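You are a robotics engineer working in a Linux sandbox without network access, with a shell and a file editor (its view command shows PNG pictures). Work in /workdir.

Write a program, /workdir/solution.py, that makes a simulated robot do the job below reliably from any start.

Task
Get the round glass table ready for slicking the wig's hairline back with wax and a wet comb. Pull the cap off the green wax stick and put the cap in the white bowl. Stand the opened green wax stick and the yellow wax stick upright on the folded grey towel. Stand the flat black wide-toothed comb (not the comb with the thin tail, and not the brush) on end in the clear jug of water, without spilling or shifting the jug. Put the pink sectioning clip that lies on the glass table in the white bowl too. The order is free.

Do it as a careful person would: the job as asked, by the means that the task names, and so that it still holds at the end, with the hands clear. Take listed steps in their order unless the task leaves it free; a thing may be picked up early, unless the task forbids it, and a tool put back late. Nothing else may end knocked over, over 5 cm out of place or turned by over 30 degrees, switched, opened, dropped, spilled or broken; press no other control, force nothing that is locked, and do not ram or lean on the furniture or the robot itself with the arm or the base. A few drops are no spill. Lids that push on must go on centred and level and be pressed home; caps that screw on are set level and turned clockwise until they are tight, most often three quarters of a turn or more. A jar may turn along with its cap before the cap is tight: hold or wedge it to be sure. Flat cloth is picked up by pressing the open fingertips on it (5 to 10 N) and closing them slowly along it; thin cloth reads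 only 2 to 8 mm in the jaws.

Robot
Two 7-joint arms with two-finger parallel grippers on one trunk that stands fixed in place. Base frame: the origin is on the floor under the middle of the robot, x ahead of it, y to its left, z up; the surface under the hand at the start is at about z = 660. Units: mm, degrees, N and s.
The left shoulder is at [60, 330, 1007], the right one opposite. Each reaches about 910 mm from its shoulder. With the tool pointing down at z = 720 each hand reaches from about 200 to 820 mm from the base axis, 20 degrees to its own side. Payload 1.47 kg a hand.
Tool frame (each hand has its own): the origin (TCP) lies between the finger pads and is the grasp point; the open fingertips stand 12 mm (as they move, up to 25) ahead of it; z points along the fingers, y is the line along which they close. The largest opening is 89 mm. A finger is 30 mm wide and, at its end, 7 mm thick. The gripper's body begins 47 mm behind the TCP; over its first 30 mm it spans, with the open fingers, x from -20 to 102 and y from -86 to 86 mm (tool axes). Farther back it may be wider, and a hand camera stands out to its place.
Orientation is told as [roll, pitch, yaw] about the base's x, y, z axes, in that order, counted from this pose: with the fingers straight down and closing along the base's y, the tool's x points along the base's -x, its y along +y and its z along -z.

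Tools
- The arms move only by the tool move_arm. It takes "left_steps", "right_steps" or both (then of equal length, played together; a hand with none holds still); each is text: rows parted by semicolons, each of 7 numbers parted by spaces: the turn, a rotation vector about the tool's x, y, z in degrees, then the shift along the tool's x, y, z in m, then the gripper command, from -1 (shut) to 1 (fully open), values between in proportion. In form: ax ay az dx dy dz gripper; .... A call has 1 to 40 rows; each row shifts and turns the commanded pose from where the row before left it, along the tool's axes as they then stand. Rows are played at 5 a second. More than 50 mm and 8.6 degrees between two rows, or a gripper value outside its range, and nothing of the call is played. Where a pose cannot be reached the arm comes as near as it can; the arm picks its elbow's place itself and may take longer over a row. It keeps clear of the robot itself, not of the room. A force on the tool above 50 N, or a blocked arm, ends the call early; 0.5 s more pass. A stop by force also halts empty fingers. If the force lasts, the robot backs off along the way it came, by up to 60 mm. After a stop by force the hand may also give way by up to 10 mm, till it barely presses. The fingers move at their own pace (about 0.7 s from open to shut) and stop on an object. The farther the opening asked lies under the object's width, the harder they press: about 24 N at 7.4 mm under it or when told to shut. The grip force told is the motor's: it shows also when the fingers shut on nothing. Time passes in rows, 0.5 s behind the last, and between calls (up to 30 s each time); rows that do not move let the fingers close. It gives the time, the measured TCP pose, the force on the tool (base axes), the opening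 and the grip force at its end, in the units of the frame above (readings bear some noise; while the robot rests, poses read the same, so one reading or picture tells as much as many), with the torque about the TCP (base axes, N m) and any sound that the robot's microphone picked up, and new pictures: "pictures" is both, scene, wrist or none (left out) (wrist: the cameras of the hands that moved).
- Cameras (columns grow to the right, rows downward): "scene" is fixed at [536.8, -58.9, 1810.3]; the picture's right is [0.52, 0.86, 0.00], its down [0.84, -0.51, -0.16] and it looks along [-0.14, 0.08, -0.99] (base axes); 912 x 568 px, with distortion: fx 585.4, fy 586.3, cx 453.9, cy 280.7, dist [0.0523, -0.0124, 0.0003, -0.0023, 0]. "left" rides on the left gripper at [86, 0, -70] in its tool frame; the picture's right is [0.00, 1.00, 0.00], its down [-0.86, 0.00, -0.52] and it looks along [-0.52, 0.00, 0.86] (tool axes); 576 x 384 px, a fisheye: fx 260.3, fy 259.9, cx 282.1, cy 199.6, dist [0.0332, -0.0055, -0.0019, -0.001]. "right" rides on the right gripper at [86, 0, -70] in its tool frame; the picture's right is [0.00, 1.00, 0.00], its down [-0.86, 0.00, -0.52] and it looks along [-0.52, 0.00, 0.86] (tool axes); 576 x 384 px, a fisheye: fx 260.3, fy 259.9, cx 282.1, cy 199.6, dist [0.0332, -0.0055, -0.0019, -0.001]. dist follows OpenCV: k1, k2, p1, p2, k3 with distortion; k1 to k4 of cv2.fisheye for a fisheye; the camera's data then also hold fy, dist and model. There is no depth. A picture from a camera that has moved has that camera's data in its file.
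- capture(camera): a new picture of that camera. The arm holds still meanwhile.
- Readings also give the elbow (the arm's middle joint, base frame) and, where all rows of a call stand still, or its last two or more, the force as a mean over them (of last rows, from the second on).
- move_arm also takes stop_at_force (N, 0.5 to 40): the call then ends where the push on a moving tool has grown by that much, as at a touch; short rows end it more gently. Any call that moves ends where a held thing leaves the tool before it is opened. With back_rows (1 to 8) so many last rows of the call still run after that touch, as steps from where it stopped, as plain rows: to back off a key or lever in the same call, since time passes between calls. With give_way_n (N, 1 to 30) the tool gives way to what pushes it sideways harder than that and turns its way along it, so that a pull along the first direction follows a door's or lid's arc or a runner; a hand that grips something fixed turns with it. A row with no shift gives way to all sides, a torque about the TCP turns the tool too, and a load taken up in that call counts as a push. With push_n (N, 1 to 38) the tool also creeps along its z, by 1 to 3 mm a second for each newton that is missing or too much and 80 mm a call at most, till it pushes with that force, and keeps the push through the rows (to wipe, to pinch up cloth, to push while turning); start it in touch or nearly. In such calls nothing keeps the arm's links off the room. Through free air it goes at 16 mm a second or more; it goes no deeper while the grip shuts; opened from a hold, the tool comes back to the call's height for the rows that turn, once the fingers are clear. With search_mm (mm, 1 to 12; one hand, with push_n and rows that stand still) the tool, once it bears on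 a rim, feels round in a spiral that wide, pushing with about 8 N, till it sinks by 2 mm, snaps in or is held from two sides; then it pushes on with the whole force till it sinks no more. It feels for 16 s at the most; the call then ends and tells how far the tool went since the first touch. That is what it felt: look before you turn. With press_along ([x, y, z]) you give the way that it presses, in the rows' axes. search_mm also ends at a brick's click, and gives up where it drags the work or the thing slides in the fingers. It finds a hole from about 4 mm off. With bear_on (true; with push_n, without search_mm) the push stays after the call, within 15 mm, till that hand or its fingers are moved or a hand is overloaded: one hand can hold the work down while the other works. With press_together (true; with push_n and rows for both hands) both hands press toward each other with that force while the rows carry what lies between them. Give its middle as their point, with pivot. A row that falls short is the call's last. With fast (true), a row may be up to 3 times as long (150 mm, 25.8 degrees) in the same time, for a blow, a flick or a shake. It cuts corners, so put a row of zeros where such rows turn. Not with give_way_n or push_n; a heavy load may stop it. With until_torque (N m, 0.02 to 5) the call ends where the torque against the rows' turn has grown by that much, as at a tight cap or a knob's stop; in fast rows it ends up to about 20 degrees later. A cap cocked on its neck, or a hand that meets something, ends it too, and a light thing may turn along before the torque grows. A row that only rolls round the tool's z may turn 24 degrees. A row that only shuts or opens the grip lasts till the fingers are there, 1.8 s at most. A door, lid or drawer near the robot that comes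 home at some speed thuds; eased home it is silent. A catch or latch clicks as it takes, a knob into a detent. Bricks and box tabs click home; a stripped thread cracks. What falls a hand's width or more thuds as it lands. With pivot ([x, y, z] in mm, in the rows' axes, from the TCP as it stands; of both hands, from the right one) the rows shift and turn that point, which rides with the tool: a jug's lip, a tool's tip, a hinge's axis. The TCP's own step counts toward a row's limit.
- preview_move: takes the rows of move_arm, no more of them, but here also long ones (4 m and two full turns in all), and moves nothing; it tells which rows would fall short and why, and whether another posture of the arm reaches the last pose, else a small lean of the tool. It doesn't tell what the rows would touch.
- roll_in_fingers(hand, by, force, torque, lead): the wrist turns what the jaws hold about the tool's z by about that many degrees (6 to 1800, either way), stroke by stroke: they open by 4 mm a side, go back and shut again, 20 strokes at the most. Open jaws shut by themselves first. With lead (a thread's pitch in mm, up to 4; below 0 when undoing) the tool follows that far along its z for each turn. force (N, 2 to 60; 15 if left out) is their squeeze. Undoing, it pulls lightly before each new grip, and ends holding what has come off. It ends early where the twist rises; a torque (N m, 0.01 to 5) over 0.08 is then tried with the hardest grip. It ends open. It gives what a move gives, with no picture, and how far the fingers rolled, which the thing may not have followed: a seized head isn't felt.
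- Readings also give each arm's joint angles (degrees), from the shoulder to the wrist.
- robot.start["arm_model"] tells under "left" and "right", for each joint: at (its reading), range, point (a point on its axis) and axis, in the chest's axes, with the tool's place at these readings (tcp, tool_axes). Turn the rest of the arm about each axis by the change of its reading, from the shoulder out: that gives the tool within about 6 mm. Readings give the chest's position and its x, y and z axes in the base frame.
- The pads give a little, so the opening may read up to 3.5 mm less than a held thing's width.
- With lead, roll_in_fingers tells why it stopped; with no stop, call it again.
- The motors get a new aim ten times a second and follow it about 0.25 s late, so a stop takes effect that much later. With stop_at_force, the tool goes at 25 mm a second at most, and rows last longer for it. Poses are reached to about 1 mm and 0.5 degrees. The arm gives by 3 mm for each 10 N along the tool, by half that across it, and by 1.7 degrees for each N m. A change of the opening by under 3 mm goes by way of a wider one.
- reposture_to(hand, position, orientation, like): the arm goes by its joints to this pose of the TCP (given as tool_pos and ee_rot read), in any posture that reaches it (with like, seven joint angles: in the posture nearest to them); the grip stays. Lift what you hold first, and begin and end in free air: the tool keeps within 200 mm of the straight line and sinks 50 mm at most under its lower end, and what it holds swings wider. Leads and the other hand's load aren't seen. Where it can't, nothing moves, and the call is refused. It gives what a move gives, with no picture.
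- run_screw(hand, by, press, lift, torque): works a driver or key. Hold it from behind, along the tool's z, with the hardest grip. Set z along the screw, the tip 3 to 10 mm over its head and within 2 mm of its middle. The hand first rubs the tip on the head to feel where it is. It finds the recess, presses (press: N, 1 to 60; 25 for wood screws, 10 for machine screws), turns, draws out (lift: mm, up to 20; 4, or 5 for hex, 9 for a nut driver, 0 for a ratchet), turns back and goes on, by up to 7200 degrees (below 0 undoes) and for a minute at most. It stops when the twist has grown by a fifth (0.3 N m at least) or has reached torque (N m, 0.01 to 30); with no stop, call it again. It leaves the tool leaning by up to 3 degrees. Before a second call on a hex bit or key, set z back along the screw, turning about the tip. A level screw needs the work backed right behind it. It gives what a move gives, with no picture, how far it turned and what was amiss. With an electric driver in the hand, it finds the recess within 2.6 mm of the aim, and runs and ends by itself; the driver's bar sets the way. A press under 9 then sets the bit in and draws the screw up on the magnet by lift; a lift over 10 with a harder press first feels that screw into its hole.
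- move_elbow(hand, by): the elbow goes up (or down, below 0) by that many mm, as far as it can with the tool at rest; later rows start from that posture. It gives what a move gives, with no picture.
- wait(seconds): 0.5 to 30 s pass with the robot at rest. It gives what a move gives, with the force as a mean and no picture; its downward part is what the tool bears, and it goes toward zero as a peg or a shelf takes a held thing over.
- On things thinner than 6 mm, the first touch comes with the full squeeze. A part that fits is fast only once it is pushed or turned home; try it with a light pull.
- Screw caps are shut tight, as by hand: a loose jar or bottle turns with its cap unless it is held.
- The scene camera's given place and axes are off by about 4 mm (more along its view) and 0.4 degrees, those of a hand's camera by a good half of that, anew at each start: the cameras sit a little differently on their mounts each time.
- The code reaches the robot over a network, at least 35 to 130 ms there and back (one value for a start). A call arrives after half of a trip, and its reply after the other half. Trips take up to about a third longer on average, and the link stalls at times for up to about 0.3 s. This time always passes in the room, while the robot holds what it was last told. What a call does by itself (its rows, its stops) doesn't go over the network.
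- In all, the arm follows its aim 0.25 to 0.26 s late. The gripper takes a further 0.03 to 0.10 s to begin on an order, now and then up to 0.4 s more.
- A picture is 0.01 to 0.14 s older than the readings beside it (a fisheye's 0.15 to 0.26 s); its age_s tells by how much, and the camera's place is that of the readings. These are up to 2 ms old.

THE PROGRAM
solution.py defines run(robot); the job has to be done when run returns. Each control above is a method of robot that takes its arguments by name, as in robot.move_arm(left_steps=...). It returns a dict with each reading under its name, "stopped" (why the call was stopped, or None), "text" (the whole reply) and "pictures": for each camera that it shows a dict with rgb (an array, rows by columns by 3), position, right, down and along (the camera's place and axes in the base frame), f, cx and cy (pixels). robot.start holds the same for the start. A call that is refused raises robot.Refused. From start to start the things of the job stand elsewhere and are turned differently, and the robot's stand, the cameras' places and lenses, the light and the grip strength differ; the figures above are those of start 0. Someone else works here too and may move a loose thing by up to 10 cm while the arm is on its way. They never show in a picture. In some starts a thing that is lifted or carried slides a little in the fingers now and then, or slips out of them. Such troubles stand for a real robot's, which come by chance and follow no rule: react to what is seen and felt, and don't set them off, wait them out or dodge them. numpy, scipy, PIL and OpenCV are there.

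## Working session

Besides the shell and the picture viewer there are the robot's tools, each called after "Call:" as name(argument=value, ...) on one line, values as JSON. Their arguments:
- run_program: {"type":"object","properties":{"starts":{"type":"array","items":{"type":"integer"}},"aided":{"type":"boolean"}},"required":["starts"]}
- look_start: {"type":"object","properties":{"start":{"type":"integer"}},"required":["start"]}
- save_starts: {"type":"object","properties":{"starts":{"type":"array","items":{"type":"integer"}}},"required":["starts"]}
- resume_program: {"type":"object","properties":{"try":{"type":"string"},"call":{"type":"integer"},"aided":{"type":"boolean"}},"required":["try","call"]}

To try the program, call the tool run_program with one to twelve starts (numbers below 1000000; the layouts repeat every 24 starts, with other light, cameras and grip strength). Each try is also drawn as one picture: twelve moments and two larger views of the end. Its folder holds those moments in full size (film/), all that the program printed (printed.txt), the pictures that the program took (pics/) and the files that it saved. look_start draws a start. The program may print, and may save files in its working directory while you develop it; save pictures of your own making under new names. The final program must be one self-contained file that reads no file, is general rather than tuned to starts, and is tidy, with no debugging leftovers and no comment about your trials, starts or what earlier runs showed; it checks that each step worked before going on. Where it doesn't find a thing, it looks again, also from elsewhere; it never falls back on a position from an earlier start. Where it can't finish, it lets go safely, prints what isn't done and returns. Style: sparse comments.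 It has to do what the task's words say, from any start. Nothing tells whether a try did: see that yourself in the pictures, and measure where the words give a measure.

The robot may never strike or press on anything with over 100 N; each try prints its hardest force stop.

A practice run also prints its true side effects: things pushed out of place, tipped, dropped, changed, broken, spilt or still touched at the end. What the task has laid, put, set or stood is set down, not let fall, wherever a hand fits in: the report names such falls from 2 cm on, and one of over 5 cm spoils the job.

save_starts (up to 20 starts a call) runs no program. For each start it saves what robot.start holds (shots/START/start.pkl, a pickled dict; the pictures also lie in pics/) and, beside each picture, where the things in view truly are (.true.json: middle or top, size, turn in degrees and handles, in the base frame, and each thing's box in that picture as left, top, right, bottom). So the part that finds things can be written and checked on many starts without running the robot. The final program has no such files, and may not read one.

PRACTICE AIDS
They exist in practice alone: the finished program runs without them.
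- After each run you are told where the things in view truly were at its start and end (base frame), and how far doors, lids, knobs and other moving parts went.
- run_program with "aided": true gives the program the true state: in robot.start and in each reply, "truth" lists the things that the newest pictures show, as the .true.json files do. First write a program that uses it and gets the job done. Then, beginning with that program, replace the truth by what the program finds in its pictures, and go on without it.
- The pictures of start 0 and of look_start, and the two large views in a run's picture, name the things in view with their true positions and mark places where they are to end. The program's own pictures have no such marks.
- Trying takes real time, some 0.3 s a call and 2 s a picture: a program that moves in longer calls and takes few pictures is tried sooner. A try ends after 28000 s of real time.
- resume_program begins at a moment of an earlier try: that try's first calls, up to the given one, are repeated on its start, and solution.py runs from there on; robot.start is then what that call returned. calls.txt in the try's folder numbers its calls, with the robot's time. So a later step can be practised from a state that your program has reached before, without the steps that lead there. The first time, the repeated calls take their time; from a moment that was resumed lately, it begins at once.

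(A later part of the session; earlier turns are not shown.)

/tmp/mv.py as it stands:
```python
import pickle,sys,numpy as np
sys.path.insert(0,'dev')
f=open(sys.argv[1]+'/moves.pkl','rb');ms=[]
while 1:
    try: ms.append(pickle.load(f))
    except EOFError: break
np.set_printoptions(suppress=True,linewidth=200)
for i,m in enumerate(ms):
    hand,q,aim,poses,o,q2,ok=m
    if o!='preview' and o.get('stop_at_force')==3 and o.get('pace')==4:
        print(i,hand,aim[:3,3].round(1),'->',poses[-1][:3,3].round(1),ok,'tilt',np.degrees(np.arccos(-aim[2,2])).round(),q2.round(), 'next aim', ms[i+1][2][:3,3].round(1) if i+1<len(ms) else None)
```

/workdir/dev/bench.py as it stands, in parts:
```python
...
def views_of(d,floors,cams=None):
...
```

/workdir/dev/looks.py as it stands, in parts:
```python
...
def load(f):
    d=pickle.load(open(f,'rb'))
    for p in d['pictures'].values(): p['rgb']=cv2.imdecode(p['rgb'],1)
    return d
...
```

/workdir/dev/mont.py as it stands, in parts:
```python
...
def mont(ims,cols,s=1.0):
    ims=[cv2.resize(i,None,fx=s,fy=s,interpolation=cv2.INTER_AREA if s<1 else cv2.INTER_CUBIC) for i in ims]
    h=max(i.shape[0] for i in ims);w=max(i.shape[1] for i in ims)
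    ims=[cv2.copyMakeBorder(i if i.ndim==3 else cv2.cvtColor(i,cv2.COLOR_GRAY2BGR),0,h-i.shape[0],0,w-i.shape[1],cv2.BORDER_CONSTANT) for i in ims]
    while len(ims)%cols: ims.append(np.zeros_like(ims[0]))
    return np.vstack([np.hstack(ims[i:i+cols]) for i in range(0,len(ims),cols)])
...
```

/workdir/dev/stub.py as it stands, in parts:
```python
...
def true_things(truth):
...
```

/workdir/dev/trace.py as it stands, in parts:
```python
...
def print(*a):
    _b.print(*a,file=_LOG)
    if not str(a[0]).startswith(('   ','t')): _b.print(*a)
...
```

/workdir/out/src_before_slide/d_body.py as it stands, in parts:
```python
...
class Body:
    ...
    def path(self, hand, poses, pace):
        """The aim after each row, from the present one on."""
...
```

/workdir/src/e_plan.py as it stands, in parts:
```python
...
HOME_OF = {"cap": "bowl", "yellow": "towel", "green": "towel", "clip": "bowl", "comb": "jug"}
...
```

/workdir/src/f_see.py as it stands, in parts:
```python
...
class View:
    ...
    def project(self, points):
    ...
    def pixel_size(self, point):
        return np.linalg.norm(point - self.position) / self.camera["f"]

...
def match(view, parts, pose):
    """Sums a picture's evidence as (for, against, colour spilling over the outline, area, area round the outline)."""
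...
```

Call:
run_program(starts=[155,156,157,158,159,160,161,162], aided=true)

```text
start 155: the program ran to its end; ended at 707 s after 433 calls; force stops 0; side effects: none; picture: runs/032_start155/film.png
truly, at the start (base frame, mm): green hair wax stick middle [510.0, -100.0, 718.0], turned 90.0 degrees; tint bowl middle [385.0, -125.0, 689.0], turned -90.0 degrees; folded hand towel middle [430.0, 130.0, 687.0], turned 90.0 degrees; yellow hair wax stick middle [727.0, -177.0, 718.0], turned 68.0 degrees; wide-tooth comb middle [236.0, 298.0, 663.0], turned 52.0 degrees; water jug middle [629.0, 196.0, 717.0], turned 52.0 degrees; sectioning clip middle [518.0, -201.0, 665.0], turned -154.0 degrees; wax stick cap middle [510.0, -100.0, 766.0], turned 90.0 degrees; pink clip jaw middle [518.0, -200.0, 672.0], turned to -0.0 degrees (shut 0.0, open 28.0); yellow stick wax middle [727.0, -177.0, 760.0], slid to 8.0 (shut 0.0, open 8.0); foam mousse pump middle [351.0, 450.0, 821.0], slid to -0.0 (shut 0.0, open 13.0); green wax stick twist base middle [510.0, -100.0, 666.0], turned to -0.0 degrees (shut 0.0, open 540.0); foam mousse bottle middle [350.0, 450.0, 733.0], turned 90.0 degrees; yellow wax stick twist base middle [727.0, -177.0, 666.0], turned to 540.0 degrees (shut 0.0, open 540.0)
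truly, at the end (base frame, mm): green hair wax stick middle [430.0, 78.0, 774.0], turned 73.0 degrees; tint bowl middle [386.0, -126.0, 689.0], turned -90.0 degrees; folded hand towel middle [430.0, 130.0, 687.0], turned 90.0 degrees; yellow hair wax stick middle [431.0, 187.0, 774.0], turned 174.0 degrees; wide-tooth comb middle [619.0, 161.0, 754.0], turned 85.0 degrees; water jug middle [629.0, 196.0, 717.0], turned 52.0 degrees; sectioning clip middle [391.0, -103.0, 697.0], turned -153.0 degrees; foam mousse pump middle [351.0, 450.0, 821.0], slid to -0.0 (shut 0.0, open 13.0); yellow stick wax middle [431.0, 187.0, 815.0], slid to 8.0 (shut 0.0, open 8.0); foam mousse bottle middle [350.0, 450.0, 733.0], turned 90.0 degrees
truly, parts that move: pink clip jaw turns from 0 (shut) to 28 (open) degrees: -0 at the start, -0 to 8.8 on the way, -0 at the end; yellow stick wax slides from 0 (shut) to 8 (open) mm: 8 at the start, 8 to 8 on the way, 8 at the end; foam mousse pump slides from 0 (shut) to 13 (open) mm: -0 at the start, -0 to -0 on the way, -0 at the end; green wax stick twist base turns from 0 (shut) to 540 (open) degrees: -0 at the start, -0 to 2 on the way, 2 at the end; yellow wax stick twist base turns from 0 (shut) to 540 (open) degrees: 540 at the start, 539.8 to 540 on the way, 539.8 at the end
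DROP clip 7 24 [ 496. -169.  801.]
Looking again: the clip slipped out of the fingers.
Looking again: the clip is not where it was.
DROP clip 14 23 [ 446. -126.  819.]
Looking again: the clip slipped out of the fingers.
Looking again: the right hand fell short of its aim.
DROP comb 7 38 [248. 286. 898.]
Looking again: the comb slipped out of the fingers.
DROP comb 14 35 [219. 263. 809.]
Looking again: the comb slipped out of the fingers.
Looking again: the comb slipped out of the fingers.
Done.

start 156: the program ran to its end; ended at 772 s after 472 calls; force stops 0; side effects: wide comb was dropped, not set down; picture: runs/032_start156/film.png
truly, at the start (base frame, mm): green hair wax stick middle [467.0, -113.0, 718.0], turned 45.0 degrees; tint bowl middle [366.0, -38.0, 689.0], turned -48.0 degrees; folded hand towel middle [688.0, 242.0, 687.0], turned 134.0 degrees; yellow hair wax stick middle [565.0, -322.0, 718.0], turned 23.0 degrees; wide-tooth comb middle [477.0, 352.0, 663.0], turned -106.0 degrees; water jug middle [876.0, -5.0, 717.0], turned 70.0 degrees; sectioning clip middle [490.0, -246.0, 665.0], turned -137.0 degrees; wax stick cap middle [467.0, -113.0, 766.0], turned 45.0 degrees; yellow stick wax middle [565.0, -322.0, 760.0], slid to 8.0 (shut 0.0, open 8.0); pink clip jaw middle [491.0, -245.0, 672.0], turned to -0.0 degrees (shut 0.0, open 28.0); green wax stick twist base middle [467.0, -113.0, 666.0], turned to -0.0 degrees (shut 0.0, open 540.0); yellow wax stick twist base middle [565.0, -322.0, 666.0], turned to 540.0 degrees (shut 0.0, open 540.0); foam mousse pump middle [744.0, 388.0, 821.0], slid to -0.0 (shut 0.0, open 13.0)
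truly, at the end (base frame, mm): green hair wax stick middle [664.0, 311.0, 780.0], turned -164.0 degrees; tint bowl middle [366.0, -38.0, 689.0], turned -48.0 degrees; folded hand towel middle [688.0, 242.0, 687.0], turned 134.0 degrees; yellow hair wax stick middle [730.0, 202.0, 774.0], turned 67.0 degrees; wide-tooth comb middle [656.0, 214.0, 718.0], turned -103.0 degrees; water jug middle [876.0, -5.0, 717.0], turned 70.0 degrees; sectioning clip middle [346.0, -47.0, 698.0], turned -19.0 degrees
truly, parts that move: yellow stick wax slides from 0 (shut) to 8 (open) mm: 8 at the start, 8 to 8 on the way, 8 at the end; pink clip jaw turns from 0 (shut) to 28 (open) degrees: -0 at the start, -0 to -0 on the way, -0 at the end; green wax stick twist base turns from 0 (shut) to 540 (open) degrees: -0 at the start, -0 to 0.1 on the way, 0.1 at the end; yellow wax stick twist base turns from 0 (shut) to 540 (open) degrees: 540 at the start, 539.6 to 540 on the way, 540 at the end; foam mousse pump slides from 0 (shut) to 13 (open) mm: -0 at the start, -0 to -0 on the way, -0 at the end
DROP clip 23 28 [355. -65. 827.]
Looking again: the clip slipped out of the fingers.
DROP clip 11 15 [340. -60. 833.]
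Looking again: the clip slipped out of the fingers.
DROP comb 23 37 [672. 166. 988.]
Looking again: the comb slipped out of the fingers.
Looking again: the fingertips missed the comb.
Looking again: the fingertips missed the comb.
Looking again: the fingertips missed the comb.
Looking again: the fingertips missed the comb.
Looking again: the fingertips missed the comb.
Looking again: the fingertips missed the comb.
Looking again: the fingertips missed the comb.
Looking again: the fingertips missed the comb.
Looking again: the comb is not where it was.
Not done: the comb does not stand in the jug.

start 157: the program ran to its end; ended at 438 s after 295 calls; force stops 0; side effects: wide comb was dropped, not set down; picture: runs/032_start157/film.png
truly, at the start (base frame, mm): green hair wax stick middle [510.0, -100.0, 718.0], turned 90.0 degrees; tint bowl middle [362.0, -79.0, 689.0], turned -18.0 degrees; folded hand towel middle [430.0, 198.0, 687.0], turned -153.0 degrees; yellow hair wax stick middle [727.0, -177.0, 718.0], turned 68.0 degrees; wide-tooth comb middle [225.0, 61.0, 663.0], turned 98.0 degrees; water jug middle [768.0, 184.0, 717.0], turned -135.0 degrees; sectioning clip middle [656.0, 13.0, 665.0], turned 170.0 degrees; wax stick cap middle [510.0, -100.0, 766.0], turned 90.0 degrees; green wax stick twist base middle [510.0, -100.0, 666.0], turned to -0.0 degrees (shut 0.0, open 540.0); foam mousse pump middle [351.0, 450.0, 821.0], slid to -0.0 (shut 0.0, open 13.0); yellow stick wax middle [727.0, -177.0, 760.0], slid to 8.0 (shut 0.0, open 8.0)
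truly, at the end (base frame, mm): green hair wax stick middle [382.0, 180.0, 774.0], turned 89.0 degrees; tint bowl middle [363.0, -79.0, 689.0], turned -19.0 degrees; folded hand towel middle [430.0, 198.0, 687.0], turned -153.0 degrees; yellow hair wax stick middle [482.0, 225.0, 774.0], turned 149.0 degrees; wide-tooth comb middle [801.0, 205.0, 756.0], turned -159.0 degrees; water jug middle [768.0, 184.0, 717.0], turned -135.0 degrees; sectioning clip middle [343.0, -80.0, 696.0], turned 67.0 degrees; foam mousse pump middle [351.0, 450.0, 821.0], slid to -0.0 (shut 0.0, open 13.0); yellow stick wax middle [482.0, 225.0, 815.0], slid to 8.0 (shut 0.0, open 8.0); foam mousse bottle middle [350.0, 450.0, 733.0], turned 90.0 degrees; yellow wax stick twist base middle [482.0, 225.0, 721.0], turned to 539.8 degrees (shut 0.0, open 540.0); green wax stick twist base middle [382.0, 180.0, 721.0], turned to 0.7 degrees (shut 0.0, open 540.0)
truly, parts that move: green wax stick twist base turns from 0 (shut) to 540 (open) degrees: -0 at the start, -0 to 0.7 on the way, 0.7 at the end; foam mousse pump slides from 0 (shut) to 13 (open) mm: -0 at the start, -0 to -0 on the way, -0 at the end; yellow stick wax slides from 0 (shut) to 8 (open) mm: 8 at the start, 8 to 8 on the way, 8 at the end; yellow wax stick twist base turns from 0 (shut) to 540 (open) degrees: 540 at the start, 539.8 to 540 on the way, 539.8 at the end; pink clip jaw turns from 0 (shut) to 28 (open) degrees: -0 at the start, -0 to 5.8 on the way, -0 at the end
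DROP clip 10 20 [472. -42. 815.]
Looking again: the clip slipped out of the fingers.
DROP clip 18 35 [433. -67. 810.]
Looking again: the clip slipped out of the fingers.
DROP comb 10 40 [247.  -9. 965.]
Looking again: the comb slipped out of the fingers.
DROP comb 18 39 [ 403.   32. 1002.]
Looking again: the comb slipped out of the fingers.
Done.

start 158: the program ran to its end; ended at 520 s after 335 calls; force stops 0; side effects: none; picture: runs/032_start158/film.png
truly, at the start (base frame, mm): green hair wax stick middle [560.0, -50.0, 718.0], turned 90.0 degrees; tint bowl middle [401.0, -73.0, 689.0], turned 91.0 degrees; folded hand towel middle [472.0, 223.0, 687.0], turned -109.0 degrees; yellow hair wax stick middle [777.0, -127.0, 718.0], turned 68.0 degrees; wide-tooth comb middle [247.0, 129.0, 663.0], turned 67.0 degrees; water jug middle [715.0, 136.0, 717.0], turned -172.0 degrees; sectioning clip middle [720.0, -4.0, 665.0], turned -155.0 degrees; wax stick cap middle [560.0, -50.0, 766.0], turned 90.0 degrees; foam mousse pump middle [401.0, 500.0, 821.0], slid to -0.0 (shut 0.0, open 13.0); green wax stick twist base middle [560.0, -50.0, 666.0], turned to -0.0 degrees (shut 0.0, open 540.0)
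truly, at the end (base frame, mm): green hair wax stick middle [527.0, 283.0, 774.0], turned 131.0 degrees; tint bowl middle [403.0, -64.0, 689.0], turned 88.0 degrees; folded hand towel middle [472.0, 223.0, 687.0], turned -109.0 degrees; yellow hair wax stick middle [458.0, 175.0, 774.0], turned -180.0 degrees; wide-tooth comb middle [720.0, 111.0, 756.0], turned 79.0 degrees; water jug middle [715.0, 136.0, 717.0], turned -172.0 degrees; sectioning clip middle [398.0, -88.0, 699.0], turned 14.0 degrees; foam mousse pump middle [401.0, 500.0, 821.0], slid to -0.0 (shut 0.0, open 13.0); yellow stick wax middle [458.0, 175.0, 815.0], slid to 8.0 (shut 0.0, open 8.0); foam mousse bottle middle [400.0, 500.0, 733.0], turned 90.0 degrees; green wax stick twist base middle [527.0, 283.0, 721.0], turned to 1.1 degrees (shut 0.0, open 540.0); yellow wax stick twist base middle [458.0, 175.0, 721.0], turned to 539.6 degrees (shut 0.0, open 540.0)
truly, parts that move: foam mousse pump slides from 0 (shut) to 13 (open) mm: -0 at the start, -0 to -0 on the way, -0 at the end; green wax stick twist base turns from 0 (shut) to 540 (open) degrees: -0 at the start, -0 to 1.1 on the way, 1.1 at the end; yellow stick wax slides from 0 (shut) to 8 (open) mm: 8 at the start, 8 to 8 on the way, 8 at the end; yellow wax stick twist base turns from 0 (shut) to 540 (open) degrees: 540 at the start, 539.6 to 540 on the way, 539.6 at the end; pink clip jaw turns from 0 (shut) to 28 (open) degrees: -0 at the start, -0 to -0 on the way, -0 at the end
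Looking again: the cap slipped out of the fingers.
DROP clip 7 20 [592. -41. 804.]
Looking again: the clip slipped out of the fingers.
DROP clip 9 36 [630. -59. 799.]
Looking again: the clip slipped out of the fingers.
Looking again: the right hand fell short of its aim.
DROP comb 7 15 [248.  39. 809.]
Looking again: the comb slipped out of the fingers.
DROP comb 9 40 [234.  47. 834.]
Looking again: the comb slipped out of the fingers.
Done.

start 159: the program ran to its end; ended at 639 s after 392 calls; force stops 0; side effects: none; picture: runs/032_start159/film.png
truly, at the start (base frame, mm): green hair wax stick middle [396.0, -113.0, 718.0], turned 45.0 degrees; tint bowl middle [332.0, 18.0, 689.0], turned 18.0 degrees; folded hand towel middle [540.0, 144.0, 687.0], turned 152.0 degrees; yellow hair wax stick middle [495.0, -322.0, 718.0], turned 23.0 degrees; wide-tooth comb middle [415.0, 374.0, 663.0], turned 77.0 degrees; water jug middle [719.0, -36.0, 717.0], turned 1.0 degrees; sectioning clip middle [358.0, -211.0, 665.0], turned 128.0 degrees; yellow stick wax middle [495.0, -322.0, 760.0], slid to 8.0 (shut 0.0, open 8.0); wax stick cap middle [396.0, -113.0, 766.0], turned 45.0 degrees; yellow wax stick twist base middle [495.0, -322.0, 666.0], turned to 540.0 degrees (shut 0.0, open 540.0); foam mousse pump middle [673.0, 388.0, 821.0], slid to -0.0 (shut 0.0, open 13.0); tail comb middle [644.0, -311.0, 662.0], turned 70.0 degrees; pink clip jaw middle [358.0, -211.0, 672.0], turned to -0.0 degrees (shut 0.0, open 28.0); hair lock middle [918.0, -331.0, 888.0]; hair lock middle [914.0, -304.0, 875.0]; hair lock middle [914.0, -276.0, 872.0]
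truly, at the end (base frame, mm): green hair wax stick middle [587.0, 119.0, 774.0], turned 31.0 degrees; tint bowl middle [332.0, 17.0, 689.0], turned 18.0 degrees; folded hand towel middle [540.0, 144.0, 687.0], turned 152.0 degrees; yellow hair wax stick middle [492.0, 175.0, 774.0], turned 23.0 degrees; wide-tooth comb middle [710.0, -71.0, 768.0], turned 87.0 degrees; water jug middle [719.0, -36.0, 717.0], turned 1.0 degrees; sectioning clip middle [347.0, 7.0, 695.0], turned 88.0 degrees; yellow stick wax middle [492.0, 175.0, 815.0], slid to 8.0 (shut 0.0, open 8.0); foam mousse pump middle [673.0, 388.0, 821.0], slid to -0.0 (shut 0.0, open 13.0); yellow wax stick twist base middle [492.0, 175.0, 721.0], turned to 540.0 degrees (shut 0.0, open 540.0)
truly, parts that move: yellow stick wax slides from 0 (shut) to 8 (open) mm: 8 at the start, 8 to 8 on the way, 8 at the end; yellow wax stick twist base turns from 0 (shut) to 540 (open) degrees: 540 at the start, 540 to 540 on the way, 540 at the end; foam mousse pump slides from 0 (shut) to 13 (open) mm: -0 at the start, -0 to -0 on the way, -0 at the end; pink clip jaw turns from 0 (shut) to 28 (open) degrees: -0 at the start, -0 to 0.1 on the way, -0 at the end; green wax stick twist base turns from 0 (shut) to 540 (open) degrees: -0 at the start, -0 to 0.2 on the way, -0 at the end
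DROP clip 7 17 [341. -94. 806.]
Looking again: the clip slipped out of the fingers.
DROP clip 10 33 [ 354. -111.  802.]
Looking again: the clip slipped out of the fingers.
DROP comb 7 40 [409. 303. 897.]
Looking again: the comb slipped out of the fingers.
DROP comb 10 25 [419. 187. 862.]
Looking again: the comb slipped out of the fingers.
Looking again: the comb slipped out of the fingers.
Done.

start 160: the program ran to its end; ended at 472 s after 303 calls; force stops 0; side effects: wide comb was dropped, not set down; clip pink was dropped, not set down; sectioning clip was let fall 6 cm into its place; picture: runs/032_start160/film.png
truly, at the start (base frame, mm): green hair wax stick middle [467.0, -113.0, 718.0], turned 45.0 degrees; tint bowl middle [333.0, -8.0, 689.0], turned -18.0 degrees; folded hand towel middle [703.0, 126.0, 687.0], turned 45.0 degrees; yellow hair wax stick middle [565.0, -322.0, 718.0], turned 23.0 degrees; wide-tooth comb middle [410.0, 311.0, 663.0], turned 131.0 degrees; water jug middle [872.0, -42.0, 717.0], turned 89.0 degrees; sectioning clip middle [399.0, -226.0, 665.0], turned -151.0 degrees; yellow stick wax middle [565.0, -322.0, 760.0], slid to 8.0 (shut 0.0, open 8.0); wax stick cap middle [467.0, -113.0, 766.0], turned 45.0 degrees; yellow wax stick twist base middle [565.0, -322.0, 666.0], turned to 540.0 degrees (shut 0.0, open 540.0); pink clip jaw middle [399.0, -226.0, 672.0], turned to -0.0 degrees (shut 0.0, open 28.0); green wax stick twist base middle [467.0, -113.0, 666.0], turned to -0.0 degrees (shut 0.0, open 540.0); tail comb middle [714.0, -311.0, 662.0], turned 70.0 degrees
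truly, at the end (base frame, mm): green hair wax stick middle [739.0, 168.0, 774.0], turned 58.0 degrees; tint bowl middle [333.0, -8.0, 689.0], turned -18.0 degrees; folded hand towel middle [703.0, 126.0, 687.0], turned 45.0 degrees; yellow hair wax stick middle [657.0, 88.0, 774.0], turned -5.0 degrees; wide-tooth comb middle [855.0, -74.0, 755.0], turned 50.0 degrees; water jug middle [872.0, -42.0, 717.0], turned 89.0 degrees; sectioning clip middle [346.0, -59.0, 720.0], turned -67.0 degrees
truly, parts that move: yellow stick wax slides from 0 (shut) to 8 (open) mm: 8 at the start, 8 to 8 on the way, 8 at the end; yellow wax stick twist base turns from 0 (shut) to 540 (open) degrees: 540 at the start, 540 to 540 on the way, 540 at the end; pink clip jaw turns from 0 (shut) to 28 (open) degrees: -0 at the start, -0 to -0 on the way, -0 at the end; green wax stick twist base turns from 0 (shut) to 540 (open) degrees: -0 at the start, -0 to 0.3 on the way, 0.3 at the end; foam mousse pump slides from 0 (shut) to 13 (open) mm: -0 at the start, -0 to -0 on the way, -0 at the end
DROP clip 11 26 [ 417. -202.  789.]
Looking again: the clip slipped out of the fingers.
Looking again: the clip has moved.
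DROP clip 17 22 [325. -18. 826.]
Looking again: the clip slipped out of the fingers.
Looking again: the clip has moved.
DROP comb 11 35 [479. 248. 970.]
Looking again: the comb slipped out of the fingers.
DROP comb 17 35 [ 588.  186. 1004.]
Looking again: the comb slipped out of the fingers.
Done.

start 161: the program ran to its end; ended at 383 s after 254 calls; force stops 0; side effects: clip pink was dropped, not set down; sectioning clip was let fall 8 cm into its place; picture: runs/032_start161/film.png
truly, at the start (base frame, mm): green hair wax stick middle [537.0, -113.0, 718.0], turned 45.0 degrees; tint bowl middle [427.0, -55.0, 689.0], turned -152.0 degrees; folded hand towel middle [745.0, 175.0, 687.0], turned 48.0 degrees; yellow hair wax stick middle [636.0, -322.0, 718.0], turned 23.0 degrees; wide-tooth comb middle [488.0, 251.0, 663.0], turned 136.0 degrees; water jug middle [860.0, 16.0, 717.0], turned -78.0 degrees; sectioning clip middle [551.0, 12.0, 665.0], turned 132.0 degrees; wax stick cap middle [537.0, -113.0, 766.0], turned 45.0 degrees
truly, at the end (base frame, mm): green hair wax stick middle [782.0, 225.0, 774.0], turned 60.0 degrees; tint bowl middle [426.0, -56.0, 689.0], turned -151.0 degrees; folded hand towel middle [745.0, 175.0, 687.0], turned 48.0 degrees; yellow hair wax stick middle [707.0, 145.0, 774.0], turned -6.0 degrees; wide-tooth comb middle [832.0, 20.0, 756.0], turned 14.0 degrees; water jug middle [860.0, 16.0, 717.0], turned -78.0 degrees; sectioning clip middle [443.0, -64.0, 696.0], turned -141.0 degrees
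truly, parts that move: yellow stick wax slides from 0 (shut) to 8 (open) mm: 8 at the start, 8 to 8 on the way, 8 at the end; green wax stick twist base turns from 0 (shut) to 540 (open) degrees: -0 at the start, -0 to 1.6 on the way, 1.5 at the end; yellow wax stick twist base turns from 0 (shut) to 540 (open) degrees: 540 at the start, 539.6 to 540 on the way, 539.9 at the end; pink clip jaw turns from 0 (shut) to 28 (open) degrees: -0 at the start, -0 to 1.5 on the way, -0 at the end; foam mousse pump slides from 0 (shut) to 13 (open) mm: -0 at the start, -0 to -0 on the way, -0 at the end
DROP clip 8 14 [479. -54. 816.]
Looking again: the clip slipped out of the fingers.
DROP clip 8 14 [470. -67. 824.]
Looking again: the clip slipped out of the fingers.
DROP comb 8 31 [543. 214. 920.]
Looking again: the comb slipped out of the fingers.
DROP comb 8 32 [547. 191. 918.]
Looking again: the comb slipped out of the fingers.
Done.

start 162: the program ran to its end; ended at 472 s after 305 calls; force stops 0; side effects: none; picture: runs/032_start162/film.png
truly, at the start (base frame, mm): green hair wax stick middle [560.0, -100.0, 718.0], turned 90.0 degrees; tint bowl middle [429.0, -129.0, 689.0], turned -89.0 degrees; folded hand towel middle [482.0, 217.0, 687.0], turned 13.0 degrees; yellow hair wax stick middle [777.0, -177.0, 718.0], turned 68.0 degrees; wide-tooth comb middle [244.0, 181.0, 663.0], turned 110.0 degrees; water jug middle [749.0, -8.0, 717.0], turned 106.0 degrees; sectioning clip middle [635.0, -166.0, 665.0], turned -16.0 degrees; wax stick cap middle [560.0, -100.0, 766.0], turned 90.0 degrees; foam mousse pump middle [401.0, 450.0, 821.0], slid to -0.0 (shut 0.0, open 13.0); green wax stick twist base middle [560.0, -100.0, 666.0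], turned to -0.0 degrees (shut 0.0, open 540.0); pink clip jaw middle [635.0, -166.0, 672.0], turned to -0.0 degrees (shut 0.0, open 28.0); foam mousse bottle middle [400.0, 450.0, 733.0], turned 90.0 degrees
truly, at the end (base frame, mm): green hair wax stick middle [537.0, 235.0, 774.0], turned 76.0 degrees; tint bowl middle [430.0, -128.0, 689.0], turned -89.0 degrees; folded hand towel middle [484.0, 218.0, 687.0], turned 14.0 degrees; yellow hair wax stick middle [429.0, 210.0, 774.0], turned 68.0 degrees; wide-tooth comb middle [728.0, -29.0, 756.0], turned 23.0 degrees; water jug middle [749.0, -8.0, 717.0], turned 106.0 degrees; sectioning clip middle [419.0, -109.0, 699.0], turned -14.0 degrees; foam mousse pump middle [401.0, 450.0, 821.0], slid to -0.0 (shut 0.0, open 13.0); yellow stick wax middle [429.0, 210.0, 815.0], slid to 8.0 (shut 0.0, open 8.0); foam mousse bottle middle [400.0, 450.0, 733.0], turned 90.0 degrees; yellow wax stick twist base middle [429.0, 210.0, 721.0], turned to 539.9 degrees (shut 0.0, open 540.0); green wax stick twist base middle [537.0, 235.0, 721.0], turned to 0.1 degrees (shut 0.0, open 540.0)
truly, parts that move: foam mousse pump slides from 0 (shut) to 13 (open) mm: -0 at the start, -0 to -0 on the way, -0 at the end; green wax stick twist base turns from 0 (shut) to 540 (open) degrees: -0 at the start, -0 to 0.1 on the way, 0.1 at the end; pink clip jaw turns from 0 (shut) to 28 (open) degrees: -0 at the start, -0 to -0 on the way, -0 at the end; yellow stick wax slides from 0 (shut) to 8 (open) mm: 8 at the start, 8 to 8 on the way, 8 at the end; yellow wax stick twist base turns from 0 (shut) to 540 (open) degrees: 540 at the start, 539.9 to 540 on the way, 539.9 at the end
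DROP clip 11 15 [ 423. -113.  828.]
Looking again: the clip slipped out of the fingers.
DROP clip 12 30 [ 506. -111.  805.]
Looking again: the clip slipped out of the fingers.
DROP comb 11 32 [398.  90. 894.]
Looking again: the comb slipped out of the fingers.
DROP comb 12 30 [474.  50. 947.]
Looking again: the comb slipped out of the fingers.
Looking again: the clip is not where it was.
Done.
```

View /workdir/runs/032_start156/film.png

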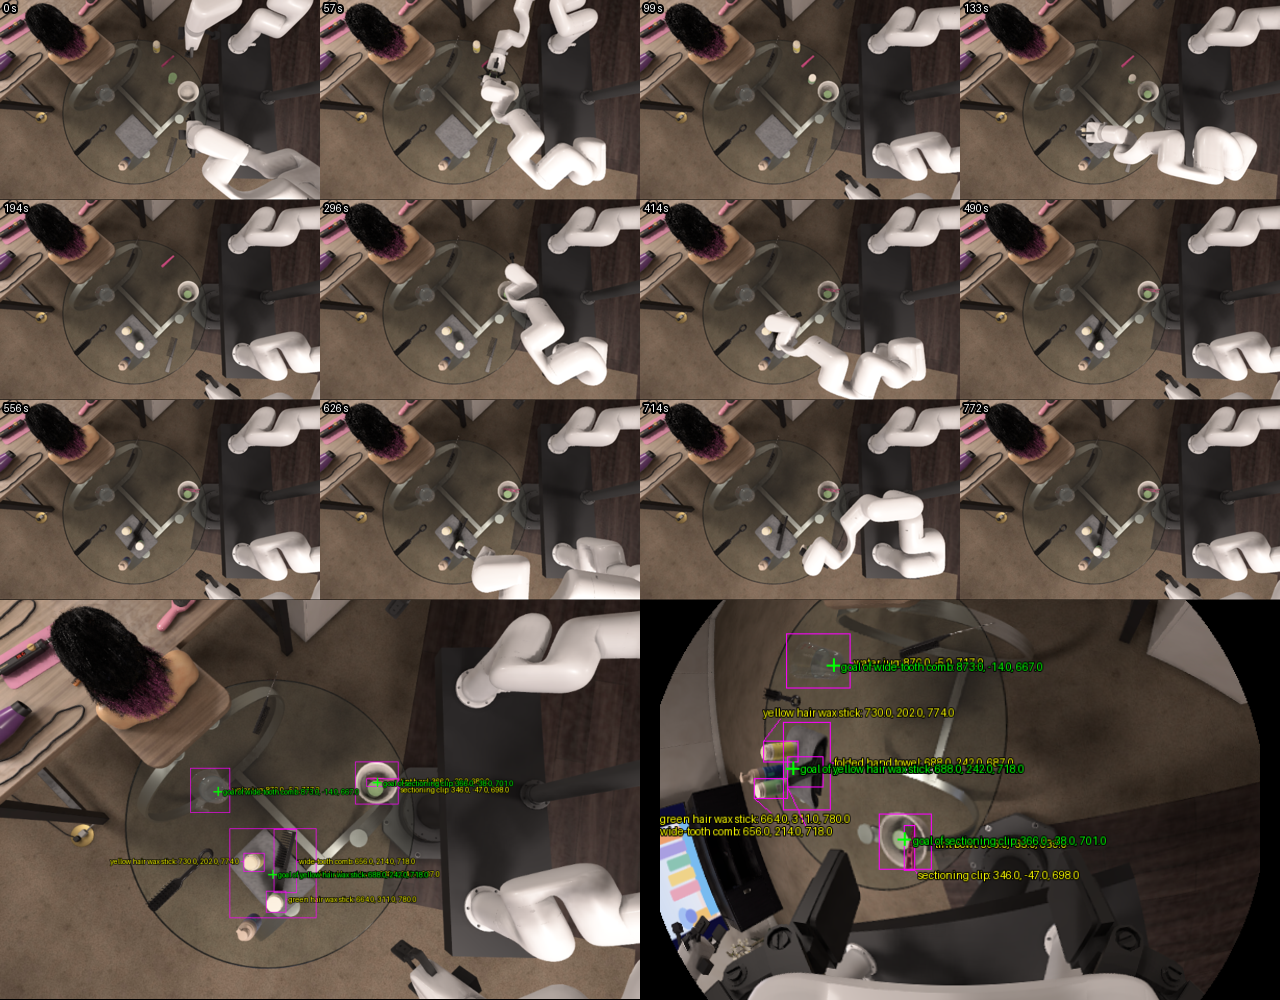

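```bash
cd /workdir; grep -E "STEP|DROP|Looking|touch|gap|comb:|green:" runs/032_start156/log.txt | cut -c1-160 | tail -62 | head -44; python /tmp/mv.py runs/032_start156 | tail -8 | cut -c1-150; echo; grep -E "STEP|DROP|Looking|touch|gap|jug" runs/032_start159/log.txt | cut -c1-160 | tail -12;  echo; grep -E "STEP|DROP|Looking|touch|gap|clip:" runs/032_start160/log.txt | cut -c1-160 | sed -n 20,44p
```

```text
t425 STEP comb left cost 16.9 slide0
      comb: comb q0.54 s1.00 v0.7 e3.6 -> at [682. 235. 718.] ERR 11
      comb: comb q0.51 s1.00 v0.7 e3.2 -> at [678. 226. 718.] ERR 2
      comb: comb q0.60 s1.00 v0.9 e3.1 -> at [679. 227. 718.] ERR 3
Looking again: the fingertips missed the comb.
      green: green q0.78 s0.79 v1.3 e7.1 -> kept ERR 3
      comb: comb q0.66 s1.00 v1.7 e6.6 -> kept ERR 3
t456 STEP comb left cost 18.1 slide0
      comb: comb q0.49 s1.00 v0.6 e3.7 -> kept ERR 3
      comb: comb q0.57 s0.93 v0.8 e3.9 -> kept ERR 3
      comb: comb q0.58 s0.83 v0.7 e4.7 -> kept ERR 3
Looking again: the fingertips missed the comb.
      green: green q0.78 s0.79 v1.4 e7.1 -> kept ERR 3
      comb: comb q0.63 s1.00 v1.5 e6.6 -> kept ERR 5
t490 STEP comb left cost 19.0 slide0
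      comb: comb q0.69 s0.86 v0.7 e4.5 -> kept ERR 5
      comb: comb q0.63 s0.82 v0.8 e4.4 -> kept ERR 5
      comb: comb q0.73 s0.79 v1.0 e4.5 -> kept ERR 5
Looking again: the fingertips missed the comb.
      green: green q0.78 s0.78 v1.4 e7.0 -> at [656. 283. 715.] ERR 3
      comb: comb q0.62 s1.00 v1.4 e6.6 -> kept ERR 6
t525 STEP comb left cost 19.2 slide0
      comb: comb q0.50 s1.00 v0.5 e3.6 -> kept ERR 6
      comb: comb q0.54 s1.00 v0.6 e3.1 -> at [681. 226. 718.] ERR 5
      comb: comb q0.63 s0.95 v0.8 e3.4 -> kept ERR 5
Looking again: the fingertips missed the comb.
      green: green q0.78 s0.79 v1.4 e7.1 -> kept ERR 3
      comb: comb q0.64 s1.00 v1.6 e6.6 -> kept ERR 6
t556 STEP comb left cost 19.0 slide0
      comb: comb q0.56 s0.71 v0.5 e6.1 -> kept ERR 6
      comb: comb q0.00 s0.00 v0.0 einf -> kept ERR 6
      comb: comb q0.00 s0.00 v0.0 einf -> kept ERR 6
Looking again: the fingertips missed the comb.
      green: green q0.77 s0.79 v1.3 e7.2 -> kept ERR 3
      comb: comb q0.61 s1.00 v1.6 e6.6 -> kept ERR 7
t592 STEP comb left cost 19.1 slide0
      comb: comb q0.59 s1.00 v0.9 e3.9 -> kept ERR 7
      comb: comb q0.69 s1.00 v1.2 e4.0 -> kept ERR 7
      comb: comb q0.71 s1.00 v1.2 e4.0 -> kept ERR 7
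Looking again: the fingertips missed the comb.
      green: green q0.78 s0.79 v1.4 e7.0 -> kept ERR 3
      comb: comb q0.65 s1.00 v1.7 e6.6 -> kept ERR 9
t630 STEP comb left cost 19.2 slide0
      comb: comb q0.63 s1.00 v0.8 e3.5 -> kept ERR 9
91 left [621.  138.6 754.3] -> [621.  138.6 737.3] True tilt 10.0 [  -0.   49.   22.   86.  -13.   56. -136.] next aim [621.  138.6 737.3]
98 left [624.6 150.3 754.3] -> [624.6 150.3 737.3] True tilt 10.0 [  9.  49.  12.  83. -12.  59.   1.] next aim [624.6 150.3 737.3]
105 left [636.9 137.6 754.3] -> [636.9 137.6 737.3] True tilt 10.0 [ -8.  46.  28. 100. -20.  34. -41.] next aim [636.9 137.6 737.3]
112 left [636.9 137.6 754.3] -> [636.9 137.6 737.3] True tilt 10.0 [ 46.  48. -35.  97.  50.  45.  96.] next aim [636.9 137.6 737.3]
119 left [632.6 147.8 755.8] -> [632.6 147.8 738.8] True tilt 22.0 [-12.  42.  26. 113. -50.  11.  24.] next aim [632.6 147.8 738.8]
126 left [645.  130.3 754.3] -> [645.  130.3 737.3] True tilt 10.0 [   6.   48.   13.   87.   -0.   48. -103.] next aim [645.  130.3 737.3]
133 left [628.  153.3 755.8] -> [628.  153.3 738.8] True tilt 22.0 [ 11.  54.  19.  75. -34.  71. -32.] next aim [628.  153.3 738.8]
140 left [627.2 159.  755.8] -> [627.2 159.  738.8] False tilt 22.0 [ 39.  54. -24.  77.   3.  66. 129.] next aim [627.7 157.7 746.6]

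Looking again: the comb slipped out of the fingers.
      jug: jug q0.92 s1.00 v2.4 e6.7 -> kept ERR 1
t533 STEP comb left cost 10.6 slide66
   t563 l [509. 366. 688.] gap 65.8 touch 
      jug: jug q0.92 s1.00 v2.3 e6.7 -> kept ERR 1
t577 STEP comb left cost 2.3 jug
   t600 l [464. 362. 685.] gap 49.9 touch 
   look56 left jug comb t615 cpu127 shift [-2. -2.  0.]
      jug: jug q0.92 s1.00 v1.8 e6.7 -> kept ERR 1
   t626 l [722. -50. 838.] gap 24.8 touch 
      jug: jug q0.82 s1.00 v1.8 e6.7 -> kept ERR 1
      new in jug 0.75

      clip: ANY clip q0.85 s0.95 v1.8 e5.4 -> at [ 398. -212.  660.] ERR 6
t225 STEP clip right cost 0.0 bowl
      clip: clip q0.81 s0.97 v0.7 e3.9 -> at [ 397. -210.  660.] ERR 6
      clip: clip q0.80 s0.99 v0.7 e3.2 -> at [ 396. -212.  660.] ERR 3
      clip: clip q0.84 s0.98 v0.8 e2.8 -> at [ 423. -169.  660.] ERR 2
Looking again: the clip has moved.
      clip: clip q0.84 s0.96 v2.0 e6.1 -> kept ERR 2
t248 STEP clip right cost 0.0 bowl
      clip: clip q0.82 s0.98 v0.7 e3.8 -> kept ERR 2
      clip: clip q0.81 s0.99 v0.7 e3.2 -> kept ERR 2
      clip: clip q0.83 s0.98 v0.7 e3.0 -> kept ERR 2
   t266 r [ 444. -153.  684.] gap 42.5 touch 
DROP clip 17 22 [325. -18. 826.]
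Looking again: the clip slipped out of the fingers.
      clip: ANY clip q0.48 s0.89 v-0.0 e6.5 -> at [338. -65. 660.] ERR 10
t281 STEP clip right cost 2.7 bowl
      clip: clip q0.85 s0.90 v0.7 e4.4 -> at [338. -23. 660.] ERR 37
Looking again: the clip has moved.
      clip: clip q0.34 s0.78 v-0.4 e9.6 ANY clip q0.49 s0.90 v0.0 e6.5 -> kept ERR 37
t297 STEP comb left cost 2.5 jug
   t318 l [466. 261. 687.] gap 50.1 touch 
DROP comb 11 35 [479. 248. 970.]
Looking again: the comb slipped out of the fingers.
      clip: clip q0.38 s0.70 v-0.3 e9.2 ANY clip q0.61 s0.87 v0.5 e7.3 -> at [343. -61. 691.] ERR 3
t327 STEP comb left cost 2.7 jug
```

```bash
cd /workdir; grep -E "STEP|Looking|touch|gap|comb:|green:" runs/032_start156/log.txt | cut -c1-160 | tail -19; ls runs/032_start159/film runs/032_start159/pics | tail -22 | tr '\n' ' '; python - <<'E'
exec(open('dev/bench.py').read())
ims=[]
for run,n,r in (('032_start159','jug',150),('032_start160','bowl',110)):
    f=sorted(glob.glob('runs/%s/look*.pkl'%run))[-1];d=load(f);K=true_things(d['truth'].values())
    for v in views_of(d,{}):
        c=K[n][:3,3]+(0,0,70);p=v.project(c[None])[0];h=int(r/v.pixel_size(c))
        ims.append(cv2.resize(cv2.getRectSubPix((255*(v.camera['rgb'][...,::-1]/255.)**.7).astype(np.uint8),(2*h,2*h),tuple(map(float,p))),(330,330),interpolation=cv2.INTER_CUBIC))
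    for t in d['truth'].values():
        if t['name'] in ('wide-tooth comb','sectioning clip'): print({k:t[k] for k in t if k in('name','centre','tilt','foot_top_z','yaw','axis')})
cv2.imwrite('out/m.png',mont(ims,3,1))
E
```

```text
      comb: comb q0.63 s1.00 v0.8 e3.5 -> kept ERR 9
      comb: comb q0.65 s1.00 v0.8 e3.1 -> at [678. 233. 718.] ERR 13
      comb: comb q0.57 s0.88 v0.6 e3.9 -> kept ERR 13
   t658 l [628. 158. 747.] gap 0.0 touch 
      green: green q0.03 s0.90 v-1.4 e27.0 ANY green q0.81 s0.88 v1.5 e4.9 -> at [404. 339. 683.] ERR 2
      comb: comb q0.28 s1.00 v0.2 e5.7 ANY comb q0.68 s1.00 v1.7 e5.2 -> at [655. 218. 718.] ERR 4
t677 STEP green left cost 4.4 towel
      green: green q0.88 s0.90 v0.8 e3.6 -> at [399. 341. 683.] ERR 3
      green: green q0.88 s0.89 v0.8 e3.0 -> at [398. 342. 683.] ERR 4
      green: green q0.88 s0.87 v0.7 e3.0 -> kept ERR 4
   t723 l [658. 316. 781.] gap 45.0 touch 
      green: green q0.76 s0.85 v1.3 e5.7 -> at [668. 311. 715.] ERR 4
      comb: comb q0.58 s1.00 v1.6 e5.2 ANY comb q0.57 s1.00 v1.4 e5.7 -> at [655. 220. 718.] ERR 6
t739 STEP comb left cost 15.4 slide0
      comb: comb q0.50 s0.71 v0.4 e5.5 -> kept ERR 6
      comb: comb q0.38 s0.64 v0.3 e5.6 -> LOST
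Looking again: the comb is not where it was.
      green: green q0.75 s0.85 v1.3 e5.9 -> kept ERR 4
      comb: ANY comb q0.58 s1.00 v1.4 e5.2 -> at [655. 219. 718.] ERR 5
395_left.json 395_left.png 396_right.json 396_right.png 403_left.json 403_left.png 405_left.json 405_left.png 407_left.json 407_left.png 420_scene.json 420_scene.png 421_left.json 421_left.png 422_right.json 422_right.png 431_scene.json 431_scene.png 432_left.json 432_left.png 433_right.json 433_right.png {'name': 'wide-tooth comb', 'centre': [710.0, -71.0, 768.0], 'yaw': 87.0, 'tilt': 81, 'foot_top_z': [664.0, 873.0]}
{'name': 'sectioning clip', 'centre': [347.0, 7.0, 695.0], 'yaw': 88.0, 'tilt': 30, 'foot_top_z': [663.0, 727.0]}
{'name': 'wide-tooth comb', 'centre': [855.0, -74.0, 755.0], 'yaw': 50.0, 'tilt': 58, 'foot_top_z': [664.0, 846.0]}
{'name': 'sectioning clip', 'centre': [346.0, -59.0, 720.0], 'yaw': -67.0, 'tilt': 18, 'foot_top_z': [698.0, 741.0]}
```

View /workdir/out/m.png

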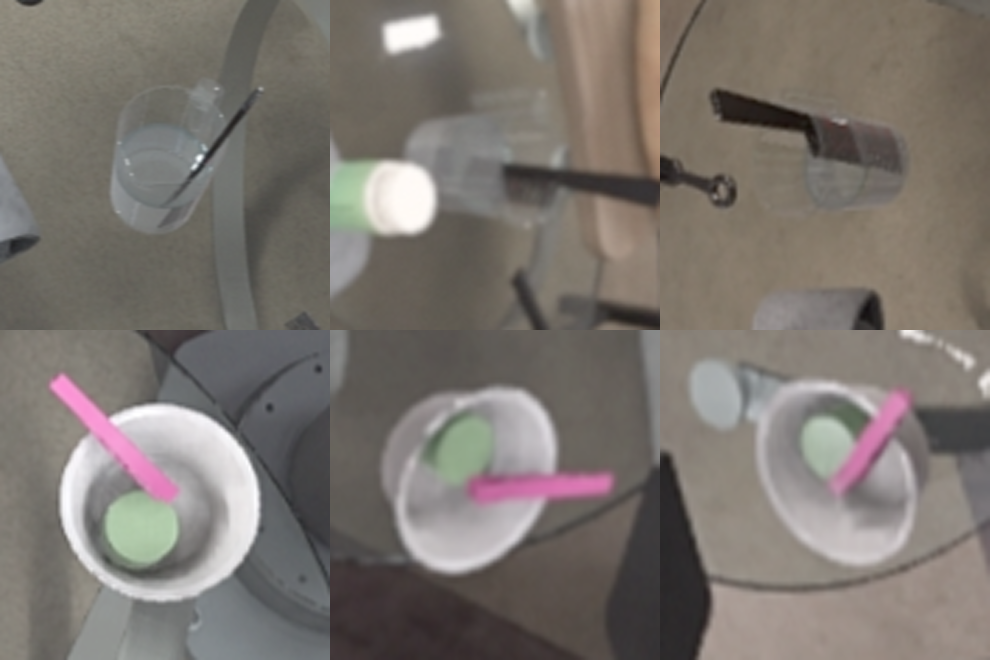

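```bash
cd /workdir; cat > /tmp/sl.py <<'E'
exec(open('dev/bench.py').read())
import re
tot=0
for run in sorted(glob.glob('runs/0[1-9]*')):
    if not os.path.exists(run+'/log.txt'): continue
    L=open(run+'/log.txt').read().split('\n');tot+=1
    for i,l in enumerate(L):
        m=re.match(r'Looking again: the (\w+) slipped',l)
        if m and not L[i-1].startswith('DROP'):
            n=m.group(1);nx=[x for x in L[i:] if re.match(r'\s+look\d+ survey',x)];pv=[x for x in L[:i] if re.match(r'\s+look\d+ survey',x)]
            if not nx or not pv: continue
            g=lambda x:true_things(pickle.load(open(run+'/%s.pkl'%x.split()[0],'rb'))['truth'].values())
            A,B=g(pv[-1]),g(nx[0]);last=[x for x in L if x.startswith(('Done','Not done'))]
            if n in A and n in B: print(run[5:],n,'moved %3.0f'%np.hypot(*(A[n]-B[n])[:2,3]),'to',B[n][:3,3].round(),'goal dist %3.0f'%np.hypot(*(B[n]-{**A,**B}[HOME_OF[n]])[:2,3]),last[-1][:40] if last else '?')
            else: print(run[5:],n,'unseen',last)
print(tot)
E
python /tmp/sl.py
```

```text
012_start51 comb moved   6 to [276. 305. 663.] goal dist 439 Done.
012_start52 clip moved 134 to [ 609. -178.  658.] goal dist 268 Done.
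014_start59 comb moved   9 to [275. 298. 663.] goal dist 365 Not done: the yellow stick does not stan
016_start72 clip moved   9 to [ 406. -159.  660.] goal dist 184 Done.
016_start72 comb moved 102 to [536. 247. 663.] goal dist 401 Done.
016_start74 comb moved   5 to [276.  70. 663.] goal dist 450 Done.
016_start77 clip moved   5 to [716.  22. 660.] goal dist 302 Done.
016_start77 comb moved   6 to [257. 288. 663.] goal dist 600 Done.
019_start80 clip moved 152 to [ 384. -508.  656.] goal dist 260 Done.
019_start80 comb moved   9 to [522.  74. 663.] goal dist 511 Done.
019_start80 comb moved  12 to [513.  82. 663.] goal dist 522 Done.
020_start89 clip moved  83 to [476. -24. 656.] goal dist  58 Not done: the clip is not in the bowl.
020_start89 comb moved  46 to [520. 218. 663.] goal dist 389 Not done: the clip is not in the bowl.
022_start89 clip moved  49 to [557. -34. 656.] goal dist 131 Done.
027_start140 clip moved   5 to [669. 251. 660.] goal dist 454 Done.
028_start141 comb moved   6 to [286.  87. 663.] goal dist 453 Done.
028_start148 clip moved  26 to [ 715. -287.  656.] goal dist 420 Done.
028_start148 clip moved 138 to [ 606. -202.  658.] goal dist 283 Done.
032_start155 comb moved  22 to [261. 301. 663.] goal dist 379 Done.
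032_start158 cap unseen ['Done.']
032_start159 comb moved   9 to [495. 381. 663.] goal dist 469 Done.
104
```

```bash
cd /workdir; sed -n 14,50p runs/032_start158/log.txt | cut -c1-170 | grep -v -E "towel:|jug:|bottle:|yellow:|comb:"; grep -n -B6 -A1 "fell short" runs/032_start158/log.txt runs/032_start155/log.txt | cut -c1-200; grep -n -B12 "is not where" runs/032_start162/log.txt | cut -c1-160| tail -22
```

```text
t10 STEP cap left cost 1.4 bowl
   look01 right green - t33 cpu17 shift [13.  2.  0.]
      green: capped q0.90 s0.95 v0.8 e3.9 -> at [559. -47. 660.] ERR 3
   look02 right green - t36 cpu17 shift [13.  2.  0.]
      green: capped q0.89 s0.96 v0.8 e3.2 -> at [559. -47. 660.] ERR 3
   look03 right green - t38 cpu17 shift [13.  2.  0.]
      green: capped q0.90 s0.98 v0.9 e3.0 -> at [560. -48. 660.] ERR 2
   t58 l [560. -45. 824.] gap 48.8  ['heard: pop']
   t60 l [535.  42. 837.] gap 0.0 stopped in row 6 (left hand): the held thing left the tool; the commanded pose is now the measured one ['heard: thud']
Looking again: the cap slipped out of the fingers.
   look04 survey t83 cpu19 shift [13.  2.  0.]
      bowl: bowl q0.78 s0.98 v1.7 e6.7 -> kept ERR 8
      green: green q0.83 s0.86 v1.8 e7.0 -> kept ERR 2
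      cap: ANY cap q0.95 s0.82 v2.3 e6.3 -> at [511. -35. 660.]
      clip: clip q0.82 s0.97 v1.9 e6.9 -> at [726.   2. 660.] ERR 8
t83 STEP yellow right cost 0.0 towel
   look05 right yellow - t98 cpu25 shift [13.  2.  0.]
   look06 right yellow - t100 cpu25 shift [13.  2.  0.]
   look07 right yellow - t102 cpu25 shift [13.  2.  0.]
   look08 right towel yellow t118 cpu27 shift [13.  2.  0.]
   t122 r [459. 175. 804.] gap 45.1 touch 
   look09 survey t133 cpu27 shift [13.  2.  0.]
      bowl: bowl q0.76 s0.98 v1.6 e6.7 -> at [406. -66. 660.] ERR 8
runs/032_start158/log.txt-158-      comb: comb q0.75 s0.93 v1.0 e4.1 -> at [247. 133. 663.] ERR 4
runs/032_start158/log.txt-159-   look34 right comb - t370 cpu66 shift [13.  2.  0.]
runs/032_start158/log.txt-160-      comb: comb q0.81 s0.73 v1.0 e4.9 -> kept ERR 4
runs/032_start158/log.txt-161-   look35 right comb - t372 cpu67 shift [13.  2.  0.]
runs/032_start158/log.txt-162-      comb: comb q0.81 s0.69 v1.0 e5.1 -> kept ERR 4
runs/032_start158/log.txt-163-   t376 r [228.  72. 698.] gap 50.2  ["hed as far as the arm can: row 6 (row 6: the arm would meet the robot's body; short by 4.0 mm and 0.0 degrees)"]
runs/032_start158/log.txt:164:Looking again: the right hand fell short of its aim.
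runs/032_start158/log.txt-165-   look36 survey t383 cpu67 shift [13.  2.  0.]
--
runs/032_start155/log.txt-156-      clip: clip q0.73 s0.46 v0.3 e9.1 -> kept ERR 3
runs/032_start155/log.txt-157-      comb: comb q0.78 s1.00 v2.0 e6.3 -> at [288. 321. 663.] ERR 5
runs/032_start155/log.txt-158-t344 STEP comb right cost 1.2 jug
runs/032_start155/log.txt-159-   look35 right comb - t365 cpu86 shift [1. 4. 0.]
runs/032_start155/log.txt-160-      comb: comb q0.74 s1.00 v1.1 e3.6 -> at [284. 320. 663.] ERR 1
runs/032_start155/log.txt-161-   t367 r [220. 270. 778.] gap 50.4  ['ached as far as the arm can: row 6 (row 6: the arm would meet the other arm; short by 16.0 mm and 0.0 degrees)']
runs/032_start155/log.txt:162:Looking again: the right hand fell short of its aim.
runs/032_start155/log.txt-163-   t369 r [213. 263. 872.] gap 50.4  ['ached as far as the arm can: row 6 (row 6: the arm would meet the other arm; short by 18.0 mm and 0.0 degrees)']
172-      yellow: yellow q0.80 s0.78 v1.4 e6.5 -> kept ERR 4
173-      green: green q0.80 s0.84 v1.6 e5.7 -> kept ERR 3
174-      cap: cap q0.82 s0.72 v1.0 e8.7 -> kept
175-      clip: clip q0.80 s0.93 v1.7 e6.2 -> kept ERR 3
176-      new in jug 0.78
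177-t394 STEP clip left cost 8.5 bowl
178-   look37 left clip - t404 cpu82 shift [8. 8. 0.]
179-      clip: clip q0.81 s0.95 v0.7 e4.1 -> at [512. -96. 660.] ERR 4
180-   look38 left clip - t407 cpu83 shift [8. 8. 0.]
181-      clip: clip q0.80 s0.98 v0.7 e3.1 -> at [512. -97. 660.] ERR 3
182-   look39 left clip - t409 cpu83 shift [8. 8. 0.]
183-      clip: clip q0.00 s0.95 v-0.9 e27.8 -> LOST
184:Looking again: the clip is not where it was.
```

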